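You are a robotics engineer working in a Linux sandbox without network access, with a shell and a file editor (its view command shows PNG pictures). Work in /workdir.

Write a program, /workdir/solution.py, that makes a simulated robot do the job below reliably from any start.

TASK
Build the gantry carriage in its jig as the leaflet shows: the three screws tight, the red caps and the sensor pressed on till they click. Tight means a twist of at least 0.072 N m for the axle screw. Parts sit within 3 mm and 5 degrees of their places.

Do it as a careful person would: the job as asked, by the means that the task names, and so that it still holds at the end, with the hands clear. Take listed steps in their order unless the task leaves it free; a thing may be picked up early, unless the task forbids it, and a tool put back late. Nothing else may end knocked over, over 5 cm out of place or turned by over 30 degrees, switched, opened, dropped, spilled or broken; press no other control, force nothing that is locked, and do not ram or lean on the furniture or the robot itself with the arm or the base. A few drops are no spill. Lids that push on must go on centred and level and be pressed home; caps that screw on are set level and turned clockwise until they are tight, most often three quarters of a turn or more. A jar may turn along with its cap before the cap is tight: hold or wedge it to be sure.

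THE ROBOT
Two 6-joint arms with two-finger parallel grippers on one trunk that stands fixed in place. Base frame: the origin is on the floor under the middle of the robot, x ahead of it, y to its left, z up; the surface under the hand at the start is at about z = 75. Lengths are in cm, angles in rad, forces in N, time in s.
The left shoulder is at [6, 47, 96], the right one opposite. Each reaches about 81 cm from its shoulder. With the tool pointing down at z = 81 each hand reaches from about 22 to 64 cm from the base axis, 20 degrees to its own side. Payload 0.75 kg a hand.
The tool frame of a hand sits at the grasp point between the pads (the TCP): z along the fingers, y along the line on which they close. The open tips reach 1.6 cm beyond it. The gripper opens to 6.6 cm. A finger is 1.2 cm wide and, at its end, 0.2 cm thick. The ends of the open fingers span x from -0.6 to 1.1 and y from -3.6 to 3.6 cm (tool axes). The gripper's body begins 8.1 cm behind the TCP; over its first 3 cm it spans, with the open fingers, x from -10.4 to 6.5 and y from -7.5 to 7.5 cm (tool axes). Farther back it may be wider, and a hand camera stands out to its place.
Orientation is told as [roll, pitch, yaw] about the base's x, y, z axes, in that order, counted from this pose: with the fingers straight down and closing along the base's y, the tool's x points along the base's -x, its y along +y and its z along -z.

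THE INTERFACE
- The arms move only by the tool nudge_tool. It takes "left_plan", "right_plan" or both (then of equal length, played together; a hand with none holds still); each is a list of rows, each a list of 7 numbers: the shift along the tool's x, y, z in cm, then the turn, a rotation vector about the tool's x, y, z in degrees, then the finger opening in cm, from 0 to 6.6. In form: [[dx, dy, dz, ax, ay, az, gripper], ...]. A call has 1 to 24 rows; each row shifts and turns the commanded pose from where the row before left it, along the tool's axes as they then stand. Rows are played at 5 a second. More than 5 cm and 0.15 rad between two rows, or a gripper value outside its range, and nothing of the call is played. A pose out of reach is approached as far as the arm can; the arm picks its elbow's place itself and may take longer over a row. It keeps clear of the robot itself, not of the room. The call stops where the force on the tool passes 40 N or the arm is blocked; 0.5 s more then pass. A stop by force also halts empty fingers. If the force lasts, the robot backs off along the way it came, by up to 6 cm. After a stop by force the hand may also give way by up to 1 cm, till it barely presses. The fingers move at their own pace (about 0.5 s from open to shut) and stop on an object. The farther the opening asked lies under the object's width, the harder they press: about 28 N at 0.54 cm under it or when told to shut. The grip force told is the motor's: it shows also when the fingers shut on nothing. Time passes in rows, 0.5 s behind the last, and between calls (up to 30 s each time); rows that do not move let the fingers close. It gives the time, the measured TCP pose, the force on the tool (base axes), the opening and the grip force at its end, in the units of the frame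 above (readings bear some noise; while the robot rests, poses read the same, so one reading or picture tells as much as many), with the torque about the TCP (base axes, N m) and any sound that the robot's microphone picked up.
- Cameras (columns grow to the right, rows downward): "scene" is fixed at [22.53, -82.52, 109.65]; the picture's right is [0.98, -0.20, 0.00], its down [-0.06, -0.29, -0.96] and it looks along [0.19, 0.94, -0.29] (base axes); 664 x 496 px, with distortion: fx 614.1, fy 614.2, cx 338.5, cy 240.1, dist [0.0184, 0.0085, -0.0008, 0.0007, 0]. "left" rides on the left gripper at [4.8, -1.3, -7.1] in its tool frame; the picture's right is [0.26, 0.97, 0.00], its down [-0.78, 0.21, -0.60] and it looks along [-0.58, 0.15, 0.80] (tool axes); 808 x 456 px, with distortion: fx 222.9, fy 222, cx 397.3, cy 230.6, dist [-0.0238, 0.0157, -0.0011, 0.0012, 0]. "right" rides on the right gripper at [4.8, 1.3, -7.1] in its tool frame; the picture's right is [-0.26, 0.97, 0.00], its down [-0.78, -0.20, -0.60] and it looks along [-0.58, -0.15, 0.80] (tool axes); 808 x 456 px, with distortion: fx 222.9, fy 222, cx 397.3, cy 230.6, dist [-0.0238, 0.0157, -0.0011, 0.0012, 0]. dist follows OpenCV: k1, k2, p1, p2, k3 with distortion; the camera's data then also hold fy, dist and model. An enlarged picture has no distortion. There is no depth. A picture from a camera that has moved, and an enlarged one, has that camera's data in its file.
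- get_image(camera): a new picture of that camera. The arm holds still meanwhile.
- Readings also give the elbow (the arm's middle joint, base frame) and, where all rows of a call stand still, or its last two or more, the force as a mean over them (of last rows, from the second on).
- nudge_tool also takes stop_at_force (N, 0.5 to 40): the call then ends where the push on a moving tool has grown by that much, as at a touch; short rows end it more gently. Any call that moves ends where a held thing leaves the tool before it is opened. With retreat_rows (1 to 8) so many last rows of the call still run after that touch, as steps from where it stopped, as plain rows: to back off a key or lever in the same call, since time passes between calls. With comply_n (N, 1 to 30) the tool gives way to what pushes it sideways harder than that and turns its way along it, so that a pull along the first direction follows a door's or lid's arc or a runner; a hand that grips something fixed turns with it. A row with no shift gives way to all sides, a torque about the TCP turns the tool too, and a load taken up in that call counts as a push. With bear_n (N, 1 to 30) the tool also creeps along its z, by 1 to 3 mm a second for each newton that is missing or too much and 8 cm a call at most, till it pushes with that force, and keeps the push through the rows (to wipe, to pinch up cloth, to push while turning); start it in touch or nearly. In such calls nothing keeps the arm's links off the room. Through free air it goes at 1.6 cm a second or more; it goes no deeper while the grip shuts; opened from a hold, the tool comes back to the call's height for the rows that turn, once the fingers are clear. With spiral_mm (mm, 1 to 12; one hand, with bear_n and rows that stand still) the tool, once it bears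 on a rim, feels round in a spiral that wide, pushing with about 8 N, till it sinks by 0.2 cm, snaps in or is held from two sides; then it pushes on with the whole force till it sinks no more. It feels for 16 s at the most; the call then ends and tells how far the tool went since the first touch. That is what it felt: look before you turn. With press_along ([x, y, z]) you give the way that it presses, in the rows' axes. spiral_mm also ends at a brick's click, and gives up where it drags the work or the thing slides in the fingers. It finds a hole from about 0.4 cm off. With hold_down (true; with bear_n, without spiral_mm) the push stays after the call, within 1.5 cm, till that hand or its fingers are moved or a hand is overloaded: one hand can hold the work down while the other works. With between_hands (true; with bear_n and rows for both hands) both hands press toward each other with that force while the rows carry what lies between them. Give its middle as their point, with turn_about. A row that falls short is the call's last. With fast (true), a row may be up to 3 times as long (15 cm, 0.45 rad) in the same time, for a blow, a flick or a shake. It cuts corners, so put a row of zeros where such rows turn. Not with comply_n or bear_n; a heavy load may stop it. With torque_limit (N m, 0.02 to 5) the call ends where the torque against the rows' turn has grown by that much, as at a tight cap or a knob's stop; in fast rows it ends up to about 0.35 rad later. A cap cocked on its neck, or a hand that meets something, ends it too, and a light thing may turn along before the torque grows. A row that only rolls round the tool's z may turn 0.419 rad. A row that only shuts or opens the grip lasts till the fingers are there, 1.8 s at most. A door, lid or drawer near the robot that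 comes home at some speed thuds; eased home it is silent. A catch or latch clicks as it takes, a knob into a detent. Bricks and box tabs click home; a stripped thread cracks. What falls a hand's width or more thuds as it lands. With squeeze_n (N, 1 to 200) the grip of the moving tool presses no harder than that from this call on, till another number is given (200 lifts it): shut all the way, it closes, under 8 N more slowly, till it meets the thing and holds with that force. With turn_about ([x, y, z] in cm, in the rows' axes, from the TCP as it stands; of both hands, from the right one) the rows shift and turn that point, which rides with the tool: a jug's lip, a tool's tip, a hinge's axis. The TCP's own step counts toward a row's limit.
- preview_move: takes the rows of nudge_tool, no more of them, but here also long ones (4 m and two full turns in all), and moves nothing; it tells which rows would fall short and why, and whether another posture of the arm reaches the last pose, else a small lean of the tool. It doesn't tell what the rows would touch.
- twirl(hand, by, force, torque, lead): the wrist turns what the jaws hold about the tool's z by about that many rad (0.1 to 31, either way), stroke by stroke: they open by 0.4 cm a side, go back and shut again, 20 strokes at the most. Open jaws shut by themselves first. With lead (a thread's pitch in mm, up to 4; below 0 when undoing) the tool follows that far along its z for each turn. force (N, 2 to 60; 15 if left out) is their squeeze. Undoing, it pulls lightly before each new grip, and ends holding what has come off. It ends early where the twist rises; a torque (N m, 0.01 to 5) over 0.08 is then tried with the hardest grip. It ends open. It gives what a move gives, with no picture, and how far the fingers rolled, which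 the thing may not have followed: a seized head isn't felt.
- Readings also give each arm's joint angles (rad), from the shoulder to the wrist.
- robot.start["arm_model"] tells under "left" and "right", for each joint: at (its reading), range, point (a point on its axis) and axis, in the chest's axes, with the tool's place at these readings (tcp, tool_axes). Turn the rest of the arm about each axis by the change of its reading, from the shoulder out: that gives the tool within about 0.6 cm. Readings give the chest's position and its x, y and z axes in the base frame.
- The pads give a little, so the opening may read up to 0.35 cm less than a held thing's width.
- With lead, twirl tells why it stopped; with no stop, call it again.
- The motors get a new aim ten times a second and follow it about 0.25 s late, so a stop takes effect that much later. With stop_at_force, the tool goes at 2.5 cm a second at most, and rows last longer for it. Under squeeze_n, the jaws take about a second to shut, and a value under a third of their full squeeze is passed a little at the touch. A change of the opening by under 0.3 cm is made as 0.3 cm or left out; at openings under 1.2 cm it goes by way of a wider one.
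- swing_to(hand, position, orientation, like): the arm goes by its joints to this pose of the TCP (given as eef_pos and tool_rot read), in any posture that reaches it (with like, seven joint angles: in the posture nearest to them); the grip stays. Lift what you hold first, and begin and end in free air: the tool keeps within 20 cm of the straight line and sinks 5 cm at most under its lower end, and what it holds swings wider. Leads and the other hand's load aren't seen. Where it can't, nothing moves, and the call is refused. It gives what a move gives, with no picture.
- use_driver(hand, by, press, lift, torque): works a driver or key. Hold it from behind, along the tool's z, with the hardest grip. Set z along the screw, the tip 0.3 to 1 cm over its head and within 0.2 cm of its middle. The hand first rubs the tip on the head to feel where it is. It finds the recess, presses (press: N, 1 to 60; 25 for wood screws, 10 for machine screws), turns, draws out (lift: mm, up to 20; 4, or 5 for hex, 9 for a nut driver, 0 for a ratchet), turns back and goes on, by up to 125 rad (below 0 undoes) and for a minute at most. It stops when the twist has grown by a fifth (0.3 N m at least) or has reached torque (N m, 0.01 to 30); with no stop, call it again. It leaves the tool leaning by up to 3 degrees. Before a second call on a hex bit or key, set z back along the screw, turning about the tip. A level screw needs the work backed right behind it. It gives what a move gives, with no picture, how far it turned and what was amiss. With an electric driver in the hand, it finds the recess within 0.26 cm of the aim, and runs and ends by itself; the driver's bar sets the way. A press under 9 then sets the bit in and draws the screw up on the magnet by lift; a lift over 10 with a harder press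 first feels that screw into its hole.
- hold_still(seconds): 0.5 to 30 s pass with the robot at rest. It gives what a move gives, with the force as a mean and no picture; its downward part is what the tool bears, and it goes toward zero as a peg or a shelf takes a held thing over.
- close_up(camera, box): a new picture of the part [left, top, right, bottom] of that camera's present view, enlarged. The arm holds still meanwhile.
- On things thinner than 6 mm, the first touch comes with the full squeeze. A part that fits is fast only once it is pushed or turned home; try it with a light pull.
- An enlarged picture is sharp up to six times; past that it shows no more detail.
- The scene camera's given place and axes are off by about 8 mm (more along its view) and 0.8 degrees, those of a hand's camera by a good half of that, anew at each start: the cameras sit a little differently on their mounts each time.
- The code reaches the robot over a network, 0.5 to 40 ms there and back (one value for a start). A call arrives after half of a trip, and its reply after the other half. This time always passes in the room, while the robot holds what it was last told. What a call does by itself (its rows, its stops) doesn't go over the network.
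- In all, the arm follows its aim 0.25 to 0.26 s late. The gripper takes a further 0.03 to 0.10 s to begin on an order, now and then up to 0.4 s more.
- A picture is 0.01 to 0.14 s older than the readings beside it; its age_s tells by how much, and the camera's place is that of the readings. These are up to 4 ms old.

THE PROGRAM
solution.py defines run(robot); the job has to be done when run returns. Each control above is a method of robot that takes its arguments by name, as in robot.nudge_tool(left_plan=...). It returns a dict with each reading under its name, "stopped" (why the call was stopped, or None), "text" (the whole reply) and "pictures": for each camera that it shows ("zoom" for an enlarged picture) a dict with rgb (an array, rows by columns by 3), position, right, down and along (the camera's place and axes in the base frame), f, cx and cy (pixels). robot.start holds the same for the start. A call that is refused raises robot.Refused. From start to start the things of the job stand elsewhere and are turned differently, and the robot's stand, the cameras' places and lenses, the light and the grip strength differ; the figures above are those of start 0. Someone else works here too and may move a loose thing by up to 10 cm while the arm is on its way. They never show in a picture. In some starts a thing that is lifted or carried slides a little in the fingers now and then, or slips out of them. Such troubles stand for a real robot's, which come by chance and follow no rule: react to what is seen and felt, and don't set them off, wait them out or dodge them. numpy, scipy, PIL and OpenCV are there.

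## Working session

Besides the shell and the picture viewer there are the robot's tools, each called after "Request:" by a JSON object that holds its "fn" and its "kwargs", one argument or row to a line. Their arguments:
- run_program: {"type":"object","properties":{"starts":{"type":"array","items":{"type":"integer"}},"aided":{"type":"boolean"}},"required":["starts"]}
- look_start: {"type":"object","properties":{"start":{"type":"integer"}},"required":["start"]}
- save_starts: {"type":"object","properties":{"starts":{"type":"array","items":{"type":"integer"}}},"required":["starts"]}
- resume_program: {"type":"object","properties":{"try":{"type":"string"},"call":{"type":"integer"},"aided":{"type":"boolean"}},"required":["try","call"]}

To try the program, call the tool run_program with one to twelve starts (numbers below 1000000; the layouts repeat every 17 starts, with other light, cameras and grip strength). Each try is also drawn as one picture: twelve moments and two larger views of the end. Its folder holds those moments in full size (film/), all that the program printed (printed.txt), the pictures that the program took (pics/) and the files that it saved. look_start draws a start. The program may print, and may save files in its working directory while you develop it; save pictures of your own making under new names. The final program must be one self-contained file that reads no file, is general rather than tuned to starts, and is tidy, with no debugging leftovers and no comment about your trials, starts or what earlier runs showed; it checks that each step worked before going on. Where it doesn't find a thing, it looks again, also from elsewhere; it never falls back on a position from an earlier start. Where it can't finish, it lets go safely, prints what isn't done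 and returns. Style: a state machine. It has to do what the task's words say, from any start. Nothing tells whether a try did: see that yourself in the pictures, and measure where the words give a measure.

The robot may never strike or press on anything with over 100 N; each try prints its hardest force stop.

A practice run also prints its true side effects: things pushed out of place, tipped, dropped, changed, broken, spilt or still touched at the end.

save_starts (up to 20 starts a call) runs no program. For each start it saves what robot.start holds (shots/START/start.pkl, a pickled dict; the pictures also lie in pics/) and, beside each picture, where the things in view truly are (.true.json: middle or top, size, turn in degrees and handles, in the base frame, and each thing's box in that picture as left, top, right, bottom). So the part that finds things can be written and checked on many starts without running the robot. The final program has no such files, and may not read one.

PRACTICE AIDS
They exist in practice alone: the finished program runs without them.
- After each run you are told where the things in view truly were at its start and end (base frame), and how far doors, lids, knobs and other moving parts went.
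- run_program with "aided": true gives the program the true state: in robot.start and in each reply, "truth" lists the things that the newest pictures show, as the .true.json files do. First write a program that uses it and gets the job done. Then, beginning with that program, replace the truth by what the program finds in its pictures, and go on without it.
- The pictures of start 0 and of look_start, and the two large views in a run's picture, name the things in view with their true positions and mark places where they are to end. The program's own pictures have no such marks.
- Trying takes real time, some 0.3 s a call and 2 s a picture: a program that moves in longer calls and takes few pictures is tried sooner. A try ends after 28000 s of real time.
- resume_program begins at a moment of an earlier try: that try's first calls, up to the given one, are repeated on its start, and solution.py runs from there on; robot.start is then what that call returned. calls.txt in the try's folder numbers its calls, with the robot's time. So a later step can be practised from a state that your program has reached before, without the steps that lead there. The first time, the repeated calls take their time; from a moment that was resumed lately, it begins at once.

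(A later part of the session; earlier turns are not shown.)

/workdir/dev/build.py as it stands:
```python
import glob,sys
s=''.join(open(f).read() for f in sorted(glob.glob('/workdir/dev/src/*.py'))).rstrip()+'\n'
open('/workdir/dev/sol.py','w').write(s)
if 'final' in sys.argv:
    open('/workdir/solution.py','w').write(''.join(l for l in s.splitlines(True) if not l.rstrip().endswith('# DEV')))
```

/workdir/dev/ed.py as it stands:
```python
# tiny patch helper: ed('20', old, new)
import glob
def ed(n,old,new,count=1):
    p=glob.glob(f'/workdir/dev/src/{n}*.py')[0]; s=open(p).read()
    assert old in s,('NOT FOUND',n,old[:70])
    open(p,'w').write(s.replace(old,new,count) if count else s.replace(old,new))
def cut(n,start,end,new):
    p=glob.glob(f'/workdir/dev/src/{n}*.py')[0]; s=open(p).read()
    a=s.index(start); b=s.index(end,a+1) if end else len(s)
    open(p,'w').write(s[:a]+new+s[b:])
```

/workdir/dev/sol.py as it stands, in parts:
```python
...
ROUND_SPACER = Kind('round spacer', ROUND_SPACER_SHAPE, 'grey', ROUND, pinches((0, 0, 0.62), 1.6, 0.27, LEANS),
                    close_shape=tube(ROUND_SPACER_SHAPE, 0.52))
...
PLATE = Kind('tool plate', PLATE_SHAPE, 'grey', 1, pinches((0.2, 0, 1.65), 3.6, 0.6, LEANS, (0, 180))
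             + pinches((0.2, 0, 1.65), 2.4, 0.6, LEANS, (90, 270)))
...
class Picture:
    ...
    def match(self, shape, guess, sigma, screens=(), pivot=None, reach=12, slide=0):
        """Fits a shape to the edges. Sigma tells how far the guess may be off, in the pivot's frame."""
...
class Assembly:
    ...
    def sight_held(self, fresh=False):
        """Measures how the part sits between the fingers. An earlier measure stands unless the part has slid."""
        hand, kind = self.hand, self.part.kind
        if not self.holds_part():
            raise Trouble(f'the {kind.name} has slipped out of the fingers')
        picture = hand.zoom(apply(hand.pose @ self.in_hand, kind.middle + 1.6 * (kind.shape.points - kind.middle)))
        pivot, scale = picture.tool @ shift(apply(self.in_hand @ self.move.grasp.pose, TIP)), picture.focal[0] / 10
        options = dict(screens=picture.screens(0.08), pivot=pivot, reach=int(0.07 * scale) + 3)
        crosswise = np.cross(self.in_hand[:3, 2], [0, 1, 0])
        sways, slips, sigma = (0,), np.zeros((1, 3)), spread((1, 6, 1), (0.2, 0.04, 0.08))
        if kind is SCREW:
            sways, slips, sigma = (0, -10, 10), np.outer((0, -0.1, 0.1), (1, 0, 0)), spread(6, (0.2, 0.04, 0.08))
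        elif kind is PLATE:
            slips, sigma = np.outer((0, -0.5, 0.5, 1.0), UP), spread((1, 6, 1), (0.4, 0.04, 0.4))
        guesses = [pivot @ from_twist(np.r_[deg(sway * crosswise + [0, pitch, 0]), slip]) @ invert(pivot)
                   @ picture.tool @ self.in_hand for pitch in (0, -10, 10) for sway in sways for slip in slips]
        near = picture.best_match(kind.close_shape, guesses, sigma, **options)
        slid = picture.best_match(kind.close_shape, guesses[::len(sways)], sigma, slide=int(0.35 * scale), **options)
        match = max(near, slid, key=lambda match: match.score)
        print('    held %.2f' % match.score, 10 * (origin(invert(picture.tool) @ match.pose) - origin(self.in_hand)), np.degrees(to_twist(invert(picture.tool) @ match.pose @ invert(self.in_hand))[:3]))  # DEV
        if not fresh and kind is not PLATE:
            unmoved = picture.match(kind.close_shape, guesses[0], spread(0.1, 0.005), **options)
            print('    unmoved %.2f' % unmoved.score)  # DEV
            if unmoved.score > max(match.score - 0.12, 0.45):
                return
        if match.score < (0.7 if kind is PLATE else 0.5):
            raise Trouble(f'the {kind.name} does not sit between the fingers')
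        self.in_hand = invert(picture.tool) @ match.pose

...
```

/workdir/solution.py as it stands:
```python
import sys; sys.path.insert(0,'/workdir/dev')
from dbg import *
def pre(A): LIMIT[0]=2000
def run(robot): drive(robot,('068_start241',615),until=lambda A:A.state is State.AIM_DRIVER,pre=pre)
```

View /workdir/v/a.png

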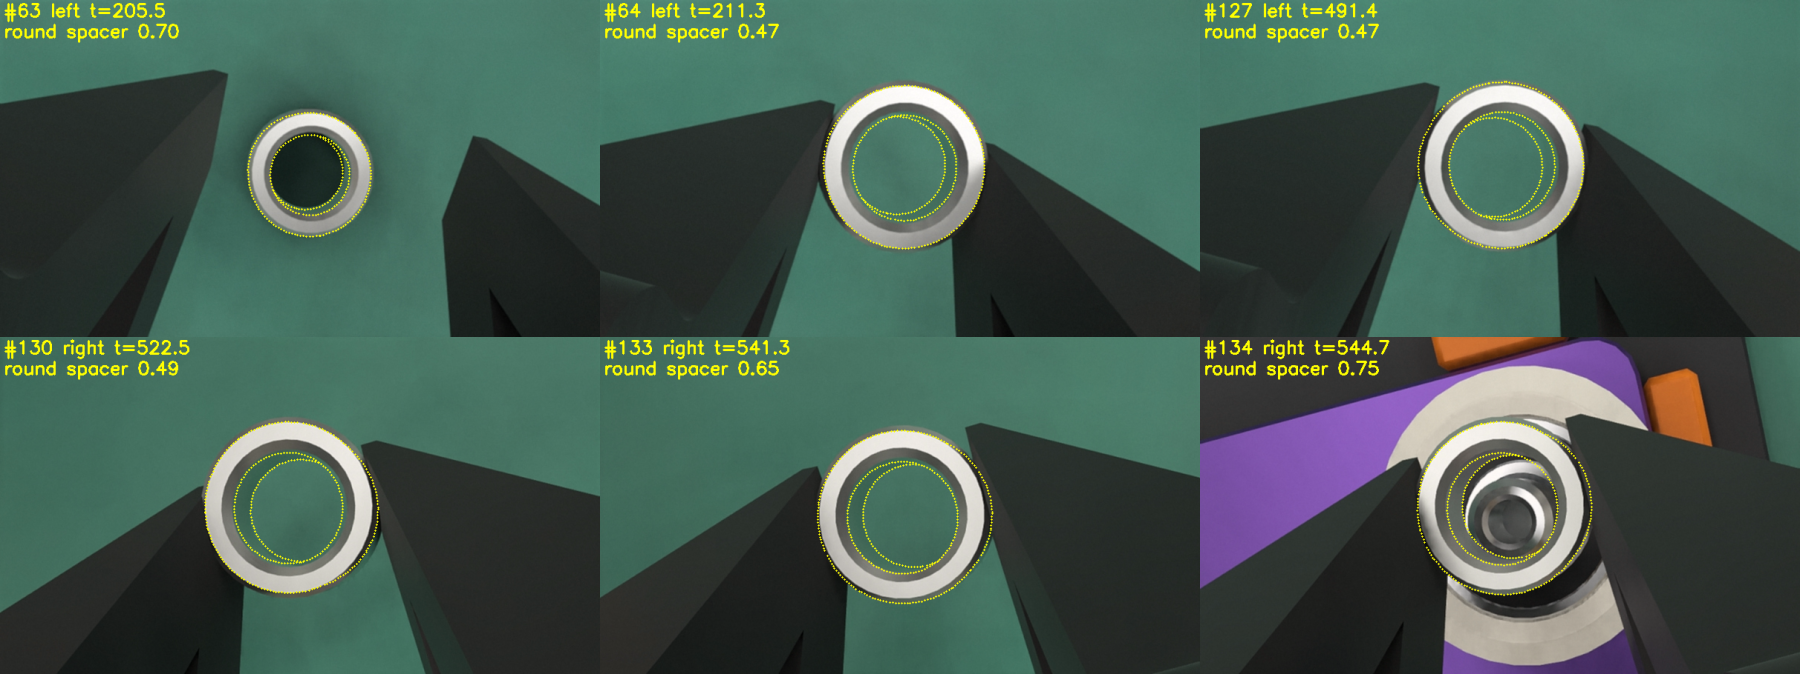

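```bash
cd /workdir/dev; sed -n 1,152p src/20_shapes.py; cat src/25_kinds.py
```

```text
# ----------------------------------------------------------------------------------------- shapes

# Colour step from the outside to the inside of an edge; 'any' takes a step of whatever colour.
EDGE_COLOURS = dict(purple=(0, -0.9, 0.9), warm=(0.7, 0, -0.7), red=(0.8, -0.8, 0), blue=(0, -0.8, 0.8),
                    light=(0.35, 0.35, 0.35), dark=(-0.35, -0.35, -0.35), any=(0, 0, 0))


def circle(radius, z, centre=(0, 0), corners=32):
    a = np.arange(corners) * 2 * np.pi / corners
    return np.c_[centre[0] + radius * np.cos(a), centre[1] + radius * np.sin(a), np.full(corners, z)]


def oblong(length, width, z, radius=0.0, centre=(0, 0)):
    arc = np.linspace(0, np.pi / 2, 5 if radius else 1)
    corners = [np.c_[sx * (length / 2 - radius) + radius * np.cos(arc + k * np.pi / 2),
                     sy * (width / 2 - radius) + radius * np.sin(arc + k * np.pi / 2)]
               for k, (sx, sy) in enumerate(((1, 1), (-1, 1), (-1, -1), (1, -1)))]
    return np.c_[np.vstack(corners) + centre, np.full(4 * len(arc), z)]


def lathe(profile, centre=(0, 0), corners=32):
    return np.vstack([circle(radius, z, centre, corners) for radius, z in profile])


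def slab(length, width, bottom, top, radius=0.0, bevel=0.0, centre=(0, 0)):
    levels = ((bevel, bottom), (0, bottom + bevel), (0, top - bevel), (bevel, top))
    return np.unique(np.vstack([oblong(length - 2 * inset, width - 2 * inset, z, max(radius - inset, 0), centre)
                                for inset, z in levels]), axis=0)


def rounded_bar(width, bottom, top, radius):
    return np.vstack([oblong(*2 * [width - 2 * radius * (1 - np.cos(a))], z, max(radius * np.cos(a), 1e-3))
                      for a in np.linspace(0, np.pi / 2, 4)
                      for z in (bottom + radius * (1 - np.sin(a)), top - radius * (1 - np.sin(a)))])


class Shape:
    """Convex solids and flat outlines on them, each with the colour step that shows at its edges.

    A bore is a prism along z, given by its corners, that can be seen through. The solids of a plain shape do not
    stand out against each other. Blur tells how far an edge may show beside its place.
    """

    def __init__(self, solids, outlines=(), bore=None, plain=False, blur=0.01):
        self.bore, self.plain, self.blur = bore, plain, blur
        self.solids = [points for points, _ in solids]
        self.points = np.vstack(self.solids)
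        self.planes, edges = [], []
        for points, colour in solids:
            hull = ConvexHull(points)
            self.planes.append(np.unique(hull.equations.round(5), axis=0))
            normals = hull.equations[:, :3]
            for face, k in itertools.product(range(len(normals) if colour else 0), range(3)):
                other = hull.neighbors[face, k]
                if other > face and normals[face] @ normals[other] < 0.99999:
                    ends = points[np.delete(hull.simplices[face], k)]
                    edges.append([*ends, normals[face], normals[other], normals[face] + normals[other],
                                  EDGE_COLOURS[colour]])
        for points, colour in outlines:
            following = np.roll(points, -1, 0)
            normal = np.cross(points, following).sum(0)
            normal /= norm(normal)
            edges += [[a, b, normal, np.zeros(3), np.cross(b - a, normal), EDGE_COLOURS[colour]]
                      for a, b in zip(points, following)]
        edges = np.array(edges, float).reshape(-1, 6, 3).transpose(1, 0, 2)
        self.start, self.end, self.face, self.other_face, self.outward, self.colour = edges

    @cached_property
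    def surface(self):
        """Points on the solids, so close together that no post slips between them."""
        corners = np.vstack([solid[ConvexHull(solid).simplices] for solid in self.solids])
        points = np.linspace(corners, np.roll(corners, 1, 1), 20).reshape(-1, 3)
        points = points[points[:, 2].argsort()]
        return points[np.unique((points / (0.8, 0.8, 2.0)).round(), axis=0, return_index=True)[1]]

    def hides(self, eye, points, margin=-0.015):
        """Which of the points lie behind one of the solids, grown by the margin."""
        hidden = np.zeros(len(points), bool)
        for planes in self.planes:
            slope = (points - eye) @ planes[:, :3].T
            crossing = (margin - planes[:, :3] @ eye - planes[:, 3]) / np.where(abs(slope) < 1e-9, 1e-9, slope)
            enter, leave = np.where(slope < 0, crossing, 0).max(1), np.where(slope >= 0, crossing, 9).min(1)
            hidden |= (enter < leave) & (enter < 1 - 0.12 / norm(points - eye, axis=1))
        if self.bore is not None:
            mouth = points + (eye - points) * ((self.bore[0, 2] - points[:, 2]) / (eye[2] - points[:, 2]))[:, None]
            sides = ConvexHull(self.bore[:, :2]).equations
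            hidden &= (np.stack([mouth, points])[..., :2] @ sides[:, :2].T + sides[:, 2]).max((0, 2)) > 0.002
        return hidden

    def visible_edges(self, eye, gap):
        """Edge points an angle apart as seen from the eye, with their direction, outward side and colour."""
        sight = eye - (self.start + self.end) / 2
        distance = norm(sight, axis=1)
        grazing = 0.12 * distance * ~self.other_face.any(1)
        shown = np.flatnonzero(((self.face * sight).sum(1) > grazing) != ((self.other_face * sight).sum(1) > 0))
        along = self.end - self.start
        lengths = (norm(np.cross(along, sight), axis=1) / distance ** 2)[shown]
        marks = np.arange(gap / 2, lengths.sum(), gap)
        k = np.searchsorted(np.cumsum(lengths), marks)
        edge = shown[k]
        points = self.end[edge] - ((np.cumsum(lengths)[k] - marks) / lengths[k])[:, None] * along[edge]
        keep = ~self.hides(eye, points)
        if self.plain:
            keep &= ~(self.other_face[edge].any(1) & self.hides(eye, 2 * (points + 0.1 * self.outward[edge]) - eye))
        return points[keep], along[edge][keep], self.outward[edge][keep], self.colour[edge][keep]


def tube(shape, bore, corners=32, outlines=()):
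    """A hollow part as it shows against any background, with both rims of its bore, which tell its tilt."""
    rims = [circle(bore, z, corners=corners) for z in (0.08, shape.points[:, 2].max() - 0.08)]
    return Shape([(solid, 'any') for solid in shape.solids], [(rim, 'any') for rim in rims] + list(outlines), rims[1])


# The jig's frame lies on the bench under its middle, with x towards the pair of posts.
POSTS = ((3.6, 4.2), (3.6, -4.2), (-3.6, 0.0))
BASE_TOP, POST_TOP = 1.35, 4.5
PINS, STUD = ((-2.0, 3.8), (-2.0, -3.8)), (3.8, 0.0)
PLATE_TOP, PIN_FOOT, PIN_TOP, STUD_TOP = 0.6, 0.8, 3.1, 1.3

JIG = Shape([(slab(14.4, 16.4, 0, 0.57, 0.6, 0.04), 'dark'), (slab(11, 13, 0.57, BASE_TOP, 0.75, 0.05), None)]
            + [(slab(*size, 0.57, 1.2, 0, 0.1, (sx * x, sy * y)), 'warm')
               for size, x, y in (((0.8, 2.0), 5.93, 4.7), ((2.0, 0.8), 3.7, 6.93)) for sx in (1, -1) for sy in (1, -1)]
            + [(lathe([(0.5, BASE_TOP), (0.5, POST_TOP - 0.1), (0.4, POST_TOP)], post), 'any') for post in POSTS],
            [(oblong(11, 13, BASE_TOP, 0.75), 'purple'), (oblong(1.1, 4.4, BASE_TOP + 0.01, 0, (0.6, 0)), 'light')])
JIG_BASE, JIG_TOP = (Shape([(solid, None) for solid in solids]) for solids in (JIG.solids[:1], JIG.solids[1:]))

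ROUND_SPACER_SHAPE = Shape([(lathe([(0.74, 0), (0.8, 0.06), (0.8, 0.94), (0.74, 1)]), None)],
                           [(circle(0.8, 0.945), 'light'), (circle(0.52, 0.92), 'dark')])
HEX_SPACER_SHAPE = Shape([(lathe([(0.92, 0), (0.98, 0.05), (0.98, 0.95), (0.92, 1)], corners=6), None)],
                         [(circle(0.98, 0.955, corners=6), 'warm'), (circle(0.52, 0.92, corners=6), 'dark')])
BEARING = [(circle(1.15, 1.1), 'dark'), (circle(0.73, 1.1), 'light')]
WHEEL_SHAPE = Shape([(lathe([(1.61, 0), (1.95, 0.3), (1.95, 0.8), (1.61, 1.1)]), 'light')], BEARING)
PIN_PROFILES = ([(0.4, PIN_FOOT), (0.4, PIN_TOP - 0.12), (0.28, PIN_TOP)], [(0.6, PLATE_TOP), (0.6, PIN_FOOT)])
PLATE_SHAPE = Shape([(slab(10.4, 12.4, 0, PLATE_TOP, 0.7, 0.04), None),
                     (slab(2.4, 3.6, 0.5, 2.6, 0.25, 0.1, (0.2, 0)), 'dark'),
                     (slab(0.7, 1.3, 0.55, STUD_TOP, 0, 0.08, STUD), 'warm')]
                    + [(lathe(profile, pin), 'any') for pin in PINS for profile in PIN_PROFILES],
                    [(oblong(10.3, 12.3, PLATE_TOP, 0.65), 'light')]
                    + [(circle(0.35, PLATE_TOP, post), 'any') for post in POSTS])
SCREW_LENGTH, SCREW_TRAVEL = 1.6, 0.5
RIM_ONLY = (0.45, 0.725)  # openings at which the fingers have caught only the rim of its head
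SHANK, HEAD = [(0.18, 0), (0.25, 0.1), (0.25, 1.2)], [(0.455, 1.2), (0.455, 1.41), (0.435, 1.53), (0.365, 1.6)]
SCREW_SHAPE = Shape([(lathe(profile, corners=16), 'any') for profile in (SHANK, HEAD)],
                    [(circle(radius, 1.6, corners=16), 'any') for radius in (0.275, 0.365)])
SCREW_RINGS = lathe(SHANK + HEAD + [(0.275, 1.601), (0.01, 1.601)], corners=16).reshape(-1, 16, 3)
SCREW_FACETS = np.stack([SCREW_RINGS[:-1], np.roll(SCREW_RINGS[:-1], -1, 1), np.roll(SCREW_RINGS[1:], -1, 1),
                         SCREW_RINGS[1:]], 2).reshape(-1, 4, 3)
IDLER_SHAPE = Shape([(lathe([(1.2, 0), (1.2, 0.1), (1.05, 0.2)]), 'blue'), (lathe([(1.05, 0.2), (1.05, 1.2)]), None),
                     (lathe([(1.05, 1.2), (1.2, 1.3), (1.2, 1.4)]), 'blue')], [(circle(0.5, 1.4), 'dark')])
CAP_SHAPE = Shape([(lathe([(0.67, 0), (0.7, 0.03), (0.7, 0.98), (0.58, 1.1)]), 'red')])
SENSOR_SHAPE = Shape([(slab(1.56, 2.76, 0, 0.98, 0, 0.05), 'dark')]
                     + [(slab(1.56, 0.87, 0.93, 2.16, 0, 0.05, (0, y)), 'dark') for y in (0.945, -0.945)],
# ------------------------------------------------------------------------------------------ parts

@dataclass
class Grasp:
    """A pose of the tool in a part's frame, the part's width there and what speaks against it.

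    A rough grasp does not hold the part in a known way, and serves only to carry it elsewhere.
    """
    pose: np.ndarray
    width: float
    cost: float
    rough: bool = False

    def holds(self, opening):
        return (0.12 if self.rough else self.width - 0.45) < opening < self.width + 0.2


def pinches(centre, width, reach, pitches, yaws=(0,), offsets=(0,)):
    """Grasps whose fingertips go so far beyond a point of the part, from several directions (degrees)."""
    return [Grasp(shift(centre) @ pointing(deg(yaw), deg(pitch)) @ shift([offset, 0, reach] - TIP), width, abs(offset))
            for yaw, pitch, offset in itertools.product(yaws, pitches, offsets)]


@dataclass(eq=False)
class Kind:
    """A sort of part. Its frame lies in the middle of its underside, as it sits in the carriage."""
    name: str
    shape: Shape
    colour: str
    folds: int  # how often it looks the same in a turn about its axis
    grasps: list
    tips: tuple = (0,)  # the ways it is found lying, in degrees about its y axis
    rests: tuple = (0,)  # the ways it may be set down; from nearly upright it rights itself
    close_shape: Shape = None  # what shows of it from close by, off the mat
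    clicks: bool = False
    least_score: float = 0.62  # how well a picture must match for it to count as found

    def __post_init__(self):
        self.close_shape = self.close_shape or self.shape
        self.symmetries = turn(2, np.arange(self.folds) * 2 * np.pi / self.folds)
        self.middle = self.shape.points[:, 2].max() / 2 * UP
        self.radius = norm(self.shape.points - self.middle, axis=1).max()

    def lying(self, place, yaw, tip):
        """Its pose with the middle over a place on the bench."""
        pose = turn(1, deg(tip)) @ shift(-self.middle)
        return shift(place - apply(pose, self.shape.points)[:, 2].min() * UP) @ turn(2, yaw) @ pose

    def settled(self, pose, level):
        """How it comes to lie on the bench from about this pose."""
        tip = min(self.tips, key=lambda tip: abs(deg(tip) - angle_between(pose[:3, 2], UP)))
        yaw = heading(pose[:3, 2]) if tip else heading(pose[:3, 1]) - np.pi / 2
        return self.lying(np.r_[apply(pose, self.middle)[:2], level], yaw, tip)

    def guesses(self, place, yaw):
        """The ways it may lie at a place, of which the first has this yaw."""
        turns = {SCREW: 12, SENSOR: 20}.get(self) or {ROUND: 1, 6: 3}.get(self.folds, 8)
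        yaws = yaw + np.arange(turns) * 2 * np.pi / turns / (6 if self.folds == 6 else 1)
        return [self.lying(place, yaw, tip) for yaw in yaws for tip in self.tips]


ROUND = 24
LEANS = range(-45, 46, 5)
ROUND_SPACER = Kind('round spacer', ROUND_SPACER_SHAPE, 'grey', ROUND, pinches((0, 0, 0.62), 1.6, 0.27, LEANS),
                    close_shape=tube(ROUND_SPACER_SHAPE, 0.52))
HEX_SPACER = Kind('hexagon spacer', HEX_SPACER_SHAPE, 'yellow', 6, pinches((0, 0, 0.62), 1.7, 0.27, LEANS),
                  close_shape=tube(HEX_SPACER_SHAPE, 0.52, 6))
WHEEL = Kind('guide wheel', WHEEL_SHAPE, 'grey', ROUND, pinches((0, 0, 0.6), 3.9, 0.32, LEANS),
             close_shape=tube(WHEEL_SHAPE, 0.52, outlines=BEARING))
PLATE = Kind('tool plate', PLATE_SHAPE, 'grey', 1, pinches((0.2, 0, 1.65), 3.6, 0.6, LEANS, (0, 180))
             + pinches((0.2, 0, 1.65), 2.4, 0.6, LEANS, (90, 270)))
SCREW = Kind('axle screw', SCREW_SHAPE, 'grey', ROUND,
             pinches((0, 0, 1.34), 0.9, 0.22, range(-110, 111, 5), offsets=(-0.16, 0, 0.16)),
             tips=(78, 115), rests=(78,))
IDLER = Kind('belt idler', IDLER_SHAPE, 'blue', ROUND, pinches((0, 0, 0.9), 2.4, 0.4, LEANS),
             close_shape=tube(IDLER_SHAPE, 0.42))
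CAP = Kind('idler cap', CAP_SHAPE, 'red', ROUND, pinches((0, 0, 0.7), 1.4, 0.3, LEANS), clicks=True)
SENSOR = Kind('home sensor', SENSOR_SHAPE, 'black', 2, pinches((0, 0, 1.2), 2.8, 0.35, range(-120, 121, 10))
              + [Grasp(shift([0, y, 1.1]) @ turn(1, deg(side)) @ grasp.pose, 2.2, 0.5) for y in (-0.85, 0.85)
                 for side in (-90, 90) for grasp in pinches((0, 0, 0), 2.2, 0.3, LEANS, (90, 270))],
              tips=(90, 0), rests=(90, 0, 20), clicks=True, least_score=0.45)
# The driver is held from the side with the camera on top, which lets the right hand reach every screw and see the tip.
DRIVER_GRIP, DRIVER_WEIGHT = 16.3, 3.0
DRIVER = Kind('electric driver', DRIVER_SHAPE, 'orange', 1,
              [Grasp(shift([0.6, 0, DRIVER_GRIP]) @ pointing(0, np.pi / 2) @ turn(2, np.pi) @ shift(-TIP), 4.2, 0.0)])
KINDS = (ROUND_SPACER, HEX_SPACER, WHEEL, PLATE, SCREW, IDLER, CAP, SENSOR)


@dataclass(eq=False)
class Part:
    kind: Kind
    pose: np.ndarray
    fitted: bool = False
    credit: float = 1.0  # how sure it is that there is such a part
    failed_grasps: list = field(default_factory=list)  # tool poses

    @property
    def middle(self):
        return apply(self.pose, self.kind.middle)
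```

```bash
cd /workdir/dev; sed -n 1,215p src/30_pictures.py
```

```text
# --------------------------------------------------------------------------------------- pictures

@dataclass
class Match:
    """Where a shape was found in a picture, the share of its edges that showed, and the fit's covariance."""
    pose: np.ndarray
    score: float
    covariance: np.ndarray = None


def bulk(mask, radius):
    """The parts of a mask that a disc of this radius sweeps inside it, also across the picture's border."""
    rim = int(radius) + 1
    core = cv2.distanceTransform(np.pad(mask.astype(np.uint8), rim, 'edge'), cv2.DIST_L2, 5) > radius
    return cv2.distanceTransform((~core).astype(np.uint8), cv2.DIST_L2, 5)[rim:-rim, rim:-rim] < 1.05 * radius + 2


class Picture:
    """A picture of a hand's camera, placed in the room by that hand's present calibration."""

    def __init__(self, hand, data):
        self.hand, self.joints, self.opening = hand, hand.joints, hand.opening
        self.data = data  # DEV
        self.rgb = cv2.GaussianBlur(data['rgb'].astype(np.float32), (0, 0), 0.8)
        self.size = np.array(self.rgb.shape[1::-1])
        self.focal = np.array([data['f'], data.get('fy', data['f'])], float)
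        self.centre = np.array([data['cx'], data['cy']], float)
        self.distortion = np.array(data.get('dist', np.zeros(5)), float)
        self.calibration = None

    @property
    def tool(self):
        if self.calibration is not self.hand.calibration:
            self.calibration = self.hand.calibration
            self.tool_pose = self.hand.true_pose(self.joints)
        return self.tool_pose

    @property
    def camera(self):
        return self.tool @ self.hand.mount()

    def pixels(self, points):
        local = apply(invert(self.camera), points)
        x, y = np.moveaxis(local[..., :2] / np.maximum(local[..., 2:], 0.01), -1, 0)
        k1, k2, p1, p2, _ = self.distortion
        r2 = np.minimum(x * x + y * y, 6)
        gain = 1 + k1 * r2 + k2 * r2 * r2
        return np.stack([x * gain + 2 * p1 * x * y + p2 * (r2 + 2 * x * x),
                         y * gain + 2 * p2 * x * y + p1 * (r2 + 2 * y * y)], -1) * self.focal + self.centre

    def on_level(self, pixels, z):
        """Where the rays of these pixels meet the level z."""
        lens = np.array([[self.focal[0], 0, self.centre[0]], [0, self.focal[1], self.centre[1]], [0, 0, 1]])
        flat = cv2.undistortPoints(np.asarray(pixels, float).reshape(-1, 1, 2), lens, self.distortion)[:, 0]
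        rays = np.c_[flat, np.ones(len(flat))] @ self.camera[:3, :3].T
        eye = origin(self.camera)
        return eye + rays * ((z - eye[2]) / np.minimum(rays[:, 2], -1e-3))[:, None]

    def contains(self, pixels, border=4):
        return ((pixels >= border) & (pixels < self.size - border)).all(-1)

    def sample(self, image, pixels):
        return cv2.remap(image, pixels.astype(np.float32), None, cv2.INTER_LINEAR, borderMode=cv2.BORDER_REPLICATE)

    def screens(self, margin=0.15):
        """The hand's own fingers, as things that hide edges."""
        return [(fingers(self.opening), self.tool, margin)]

    def silhouette(self, things, grow=0):
        """The mask of these shapes, each given with its pose."""
        mask = np.zeros(self.rgb.shape[:2], np.uint8)
        for shape, pose, *_ in things:
            for solid in shape.solids:
                corners = self.pixels(apply(pose, solid))
                ahead = apply(invert(self.camera) @ pose, solid)[:, 2].min() > 0.5
                if ahead or self.contains(corners, -200).any():
                    cv2.fillConvexPoly(mask, cv2.convexHull(np.clip(corners, -2e4, 2e4).round().astype(np.int32)), 1)
        return cv2.dilate(mask, np.ones((2 * grow + 1,) * 2, np.uint8)) > 0

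    @cached_property
    def own_fingers(self):
        return self.silhouette(self.screens(), 6).astype(np.uint8)

    @cached_property
    def tint(self):
        """Red and blue against green, as logarithms."""
        logs = np.log(self.rgb + 6)
        return logs[..., [0, 2]] - logs[..., [1]]

    @cached_property
    def strangeness(self):
        """How far each pixel is from showing the green mat: above 1 it shows something else."""
        green = (self.tint[..., 0] < -0.25) & (abs(self.tint[..., 1] + 0.25) < 0.25)
        if green.sum() < 500:
            return np.full(green.shape, 2, np.float32)
        return np.maximum(norm(self.tint - np.median(self.tint[green], 0), axis=2) / 0.2,
                          0.3 * np.median(self.rgb[green, 1]) / (self.rgb[..., 1] + 1))

    def slide_onto(self, shape, pose, play, glossy=False, ground=False, hidden=False):
        """Slides a shape over the bench, by so many cm at most, to cover best what is not mat.

        Of a glossy shape only the top counts, for its sides mirror the mat. The mask of further ground counts as mat,
        and that of what is hidden does not count.
        Returns the slide, and the shares of the shape and of its surroundings that then show as mat.
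        """
        eye, solids = origin(self.camera), [apply(pose, solid) for solid in shape.solids]
        green = -0.75 - 5 * self.tint[..., 0] if glossy else np.maximum(1.5 - self.strangeness, ground)
        for points in solids if glossy else ():
            points[:, 2] = points[:, 2].max()
        level, cell = solids[0][:, 2].mean(), min(0.05 + 0.01 * np.ptp(shape.points), 0.2)
        drop = level - eye[2]
        shadows = [(eye + (points - eye) * drop / np.minimum(points[:, 2:] - eye[2], 0.3 * drop))[:, :2]
                   for points in solids]
        corner, reach = np.vstack(shadows).min(0) - 6 * cell, int(play / cell)
        inside = np.zeros((np.ptp(np.vstack(shadows), axis=0) / cell + 13).astype(int), np.float32)
        for shadow in shadows:
            outline = cv2.convexHull((16 * (shadow - corner)[:, ::-1] / cell).astype(np.int32))
            cv2.fillConvexPoly(inside, outline, 1, cv2.LINE_8, 4)
        around = cv2.dilate(inside, cv2.getStructuringElement(cv2.MORPH_ELLIPSE, (11, 11))) - inside
        grid = corner + cell * (np.moveaxis(np.indices(np.add(inside.shape, 2 * reach)), 0, -1) - reach)
        pixels = self.pixels(np.insert(grid, 2, level, axis=2))
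        shown = (self.contains(pixels, 1) & (self.sample(self.own_fingers | hidden, pixels) == 0)).astype(np.float32)
        mat = shown * np.clip(self.sample(green, pixels), 0, 1)
        slides = cell * (np.moveaxis(np.indices((2 * reach + 1,) * 2), 0, -1) - reach)
        votes = cv2.matchTemplate(shown / 2 - mat, inside / inside.sum() - around / around.sum(), cv2.TM_CCORR)
        best = np.unravel_index((votes - 0.02 * norm(slides, axis=2)).argmax(), votes.shape)
        shares = (cv2.matchTemplate(mat, region, cv2.TM_CCORR)[best] / region.sum() for region in (inside, around))
        return np.r_[slides[best], 0], *shares

    def blobs(self, level, known, sweep):
        """The things on the mat outside the known mask, each with its outline on the bench and its colour's name.

        With a sweep, regions that hold a disc of so many cm are left out, so that what touches them shows by itself.
        """
        mask = cv2.morphologyEx((self.strangeness > 1).astype(np.uint8), cv2.MORPH_CLOSE, np.ones((3, 3))) & ~known
        if sweep:
            mask &= ~(self.own_fingers | bulk(mask, sweep * self.focal[0] / (origin(self.camera)[2] - level)))
        _, labels, boxes, _ = cv2.connectedComponentsWithStats(mask)
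        for label, (left, top, width, height, area) in enumerate(boxes[1:], 1):
            if area >= 6 and self.contains(np.array([[left, top], [left + width, top + height]]), 2).all():
                rows, columns = np.nonzero(labels[top:top + height, left:left + width] == label)
                outline = cv2.convexHull(np.c_[columns + left, rows + top].astype(np.int32))[:, 0]
                yield self.on_level(outline, level), self.colour_name((rows + top, columns + left))

    def colour_name(self, region):
        """The colour of what is not mat in a region of the picture."""
        colours = self.rgb[region][self.strangeness[region] > 1]
        if not len(colours):
            return None
        red, green, blue = colours.mean(0)
        tests = dict(red=red > 1.4 * green, blue=blue > 1.6 * red and blue > 1.15 * green, yellow=red > 1.3 * blue,
                     black=np.percentile(colours, 75) < 0.45 * np.median(self.rgb[self.strangeness < 1, 1]), grey=True)
        return next(name for name, passed in tests.items() if passed)

    def edge_points(self, shape, pose, screens):
        """Visible edge points of a shape, with their pixels, outward normals in the picture and colours."""
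        eye = origin(self.camera)
        points, along, outward, colours = shape.visible_edges(apply(invert(pose), eye), 4 / self.focal[0])
        pixels = self.pixels(apply(pose, points))
        keep = self.contains(pixels)
        for screen, where, margin in screens:
            keep[keep] = ~screen.hides(apply(invert(where), eye), apply(invert(where) @ pose, points[keep]), margin)
        along, outward = (self.pixels(apply(pose, points + 1e-3 * d)) - pixels for d in (along, outward))
        normals = along[:, ::-1] * [1, -1] / (norm(along, axis=1)[:, None] + 1e-12)
        normals *= np.sign((normals * outward).sum(1))[:, None]
        return points[keep], pixels[keep], normals[keep], colours[keep]

    def edge_strength(self, pixels, normals, colours, reach):
        """The fitting colour step along each normal, from -reach to +reach pixels."""
        offsets = np.arange(-reach - 1, reach + 2)
        profile = self.sample(self.rgb, pixels[:, None] + offsets[:, None] * normals[:, None])
        step = (profile[:, :-2] - profile[:, 2:]) / 2
        return np.where(colours.any(1)[:, None], (step * colours[:, None]).sum(2), norm(step, axis=2) / 2)

    def nearest_edges(self, pixels, normals, colours, reach):
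        """The pixel of the best edge along each normal, and how far it can be trusted."""
        strength = self.edge_strength(pixels, normals, colours, reach)
        offsets = np.arange(1 - reach, reach)
        before, at, after = strength[:, :-2], strength[:, 1:-1], strength[:, 2:]
        peaks = np.maximum(at, 0) * ((at >= before) & (at > after))
        best = np.arange(len(pixels)), (np.sqrt(peaks) * np.exp(-0.8 * (offsets / reach) ** 2)).argmax(1)
        fine = 0.5 * (before - after)[best] / np.minimum((before - 2 * at + after)[best], -1e-6)
        offset = offsets[best[1]] + np.clip(fine, -0.5, 0.5)
        return pixels + offset[:, None] * normals, np.clip((peaks[best] - 2) / 6, 0, 1)

    def best_slide(self, pixels, normals, colours, slide):
        """The shift of all edge points together, up to so many pixels, that meets most edges."""
        reach = int(1.5 * slide) + 1
        strength = np.sqrt(np.maximum(self.edge_strength(pixels, normals, colours, reach), 0))
        strength = cv2.blur(strength.astype(np.float32), (5, 1))
        steps = np.arange(-slide, slide + 1, max(1, slide // 15))
        shifts = np.stack(np.meshgrid(steps, steps), -1).reshape(-1, 2)
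        votes = strength[np.arange(len(pixels)), (shifts @ normals.T).round().astype(int) + reach].mean(1)
        return shifts[votes.argmax()], votes.max()

    def match(self, shape, guess, sigma, screens=(), pivot=None, reach=12, slide=0):
        """Fits a shape to the edges. Sigma tells how far the guess may be off, in the pivot's frame."""
        pivot = guess if pivot is None else pivot
        inside, prior = invert(pivot) @ guess, np.diag(sigma ** -2.0)
        twist, pose = np.zeros(6), guess

        def step(points, normals, misses, weights):
            local = apply(from_twist(twist) @ inside, points)
            moves = [np.cross(axis, local - twist[3:]) for axis in np.eye(3)] + [0 * local + axis for axis in np.eye(3)]
            pixels = self.pixels(apply(pivot, local + 1e-4 * np.array([0 * local] + moves)))
            slopes = 1e4 * ((pixels[1:] - pixels[0]) * normals).sum(2)
            covariance = invert((slopes * weights) @ slopes.T + prior)
            return covariance @ (slopes @ (weights * misses) - prior @ twist), covariance

        blur = shape.blur * self.focal[0] / norm(origin(guess) - origin(self.camera))
        spans = [max(round(reach * k), 3, int(2 + blur)) for k in (1, 1, 0.67, 0.5, 0.33, 0, 0)]
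        for span in [0] + spans if slide else spans:
            points, pixels, normals, colours = self.edge_points(shape, pose, screens)
            if len(points) < 10:
                return Match(guess, 0.0)
```

```bash
cd /workdir/dev; cat > p32.py <<'E'
from ed import *
ed('90',"if match.score < (0.7 if kind is PLATE else 0.5):","if match.score < {PLATE: 0.7, ROUND_SPACER: 0.4}.get(kind, 0.5):")
E
python3 p32.py; cd ..; python3 dev/build.py final; cp solution.py dev/final_069.py; dev/rs 0 0 False "LIMIT[0]=9000"; grep -h "^    room" runs/068*/log.txt | tr '\n' ' '
```

```text
    room [1.95]     room [1.82]     room [1.82]     room [1.45]     room [1.19]     room [0.22]     room [0.2]     room [-0.03]     room [-0.03]     room [1.45]     room [0.19]     room [1.57]     room [1.22]     room [0.65]     room [1.45]     room [2.09]     room [2.1]     room [-0.03]     room [0.21]     room [0.45]     room [0.22]     room [0.2]     room [1.21]     room [1.21]     room [0.21]     room [1.7]     room [1.7] 
```

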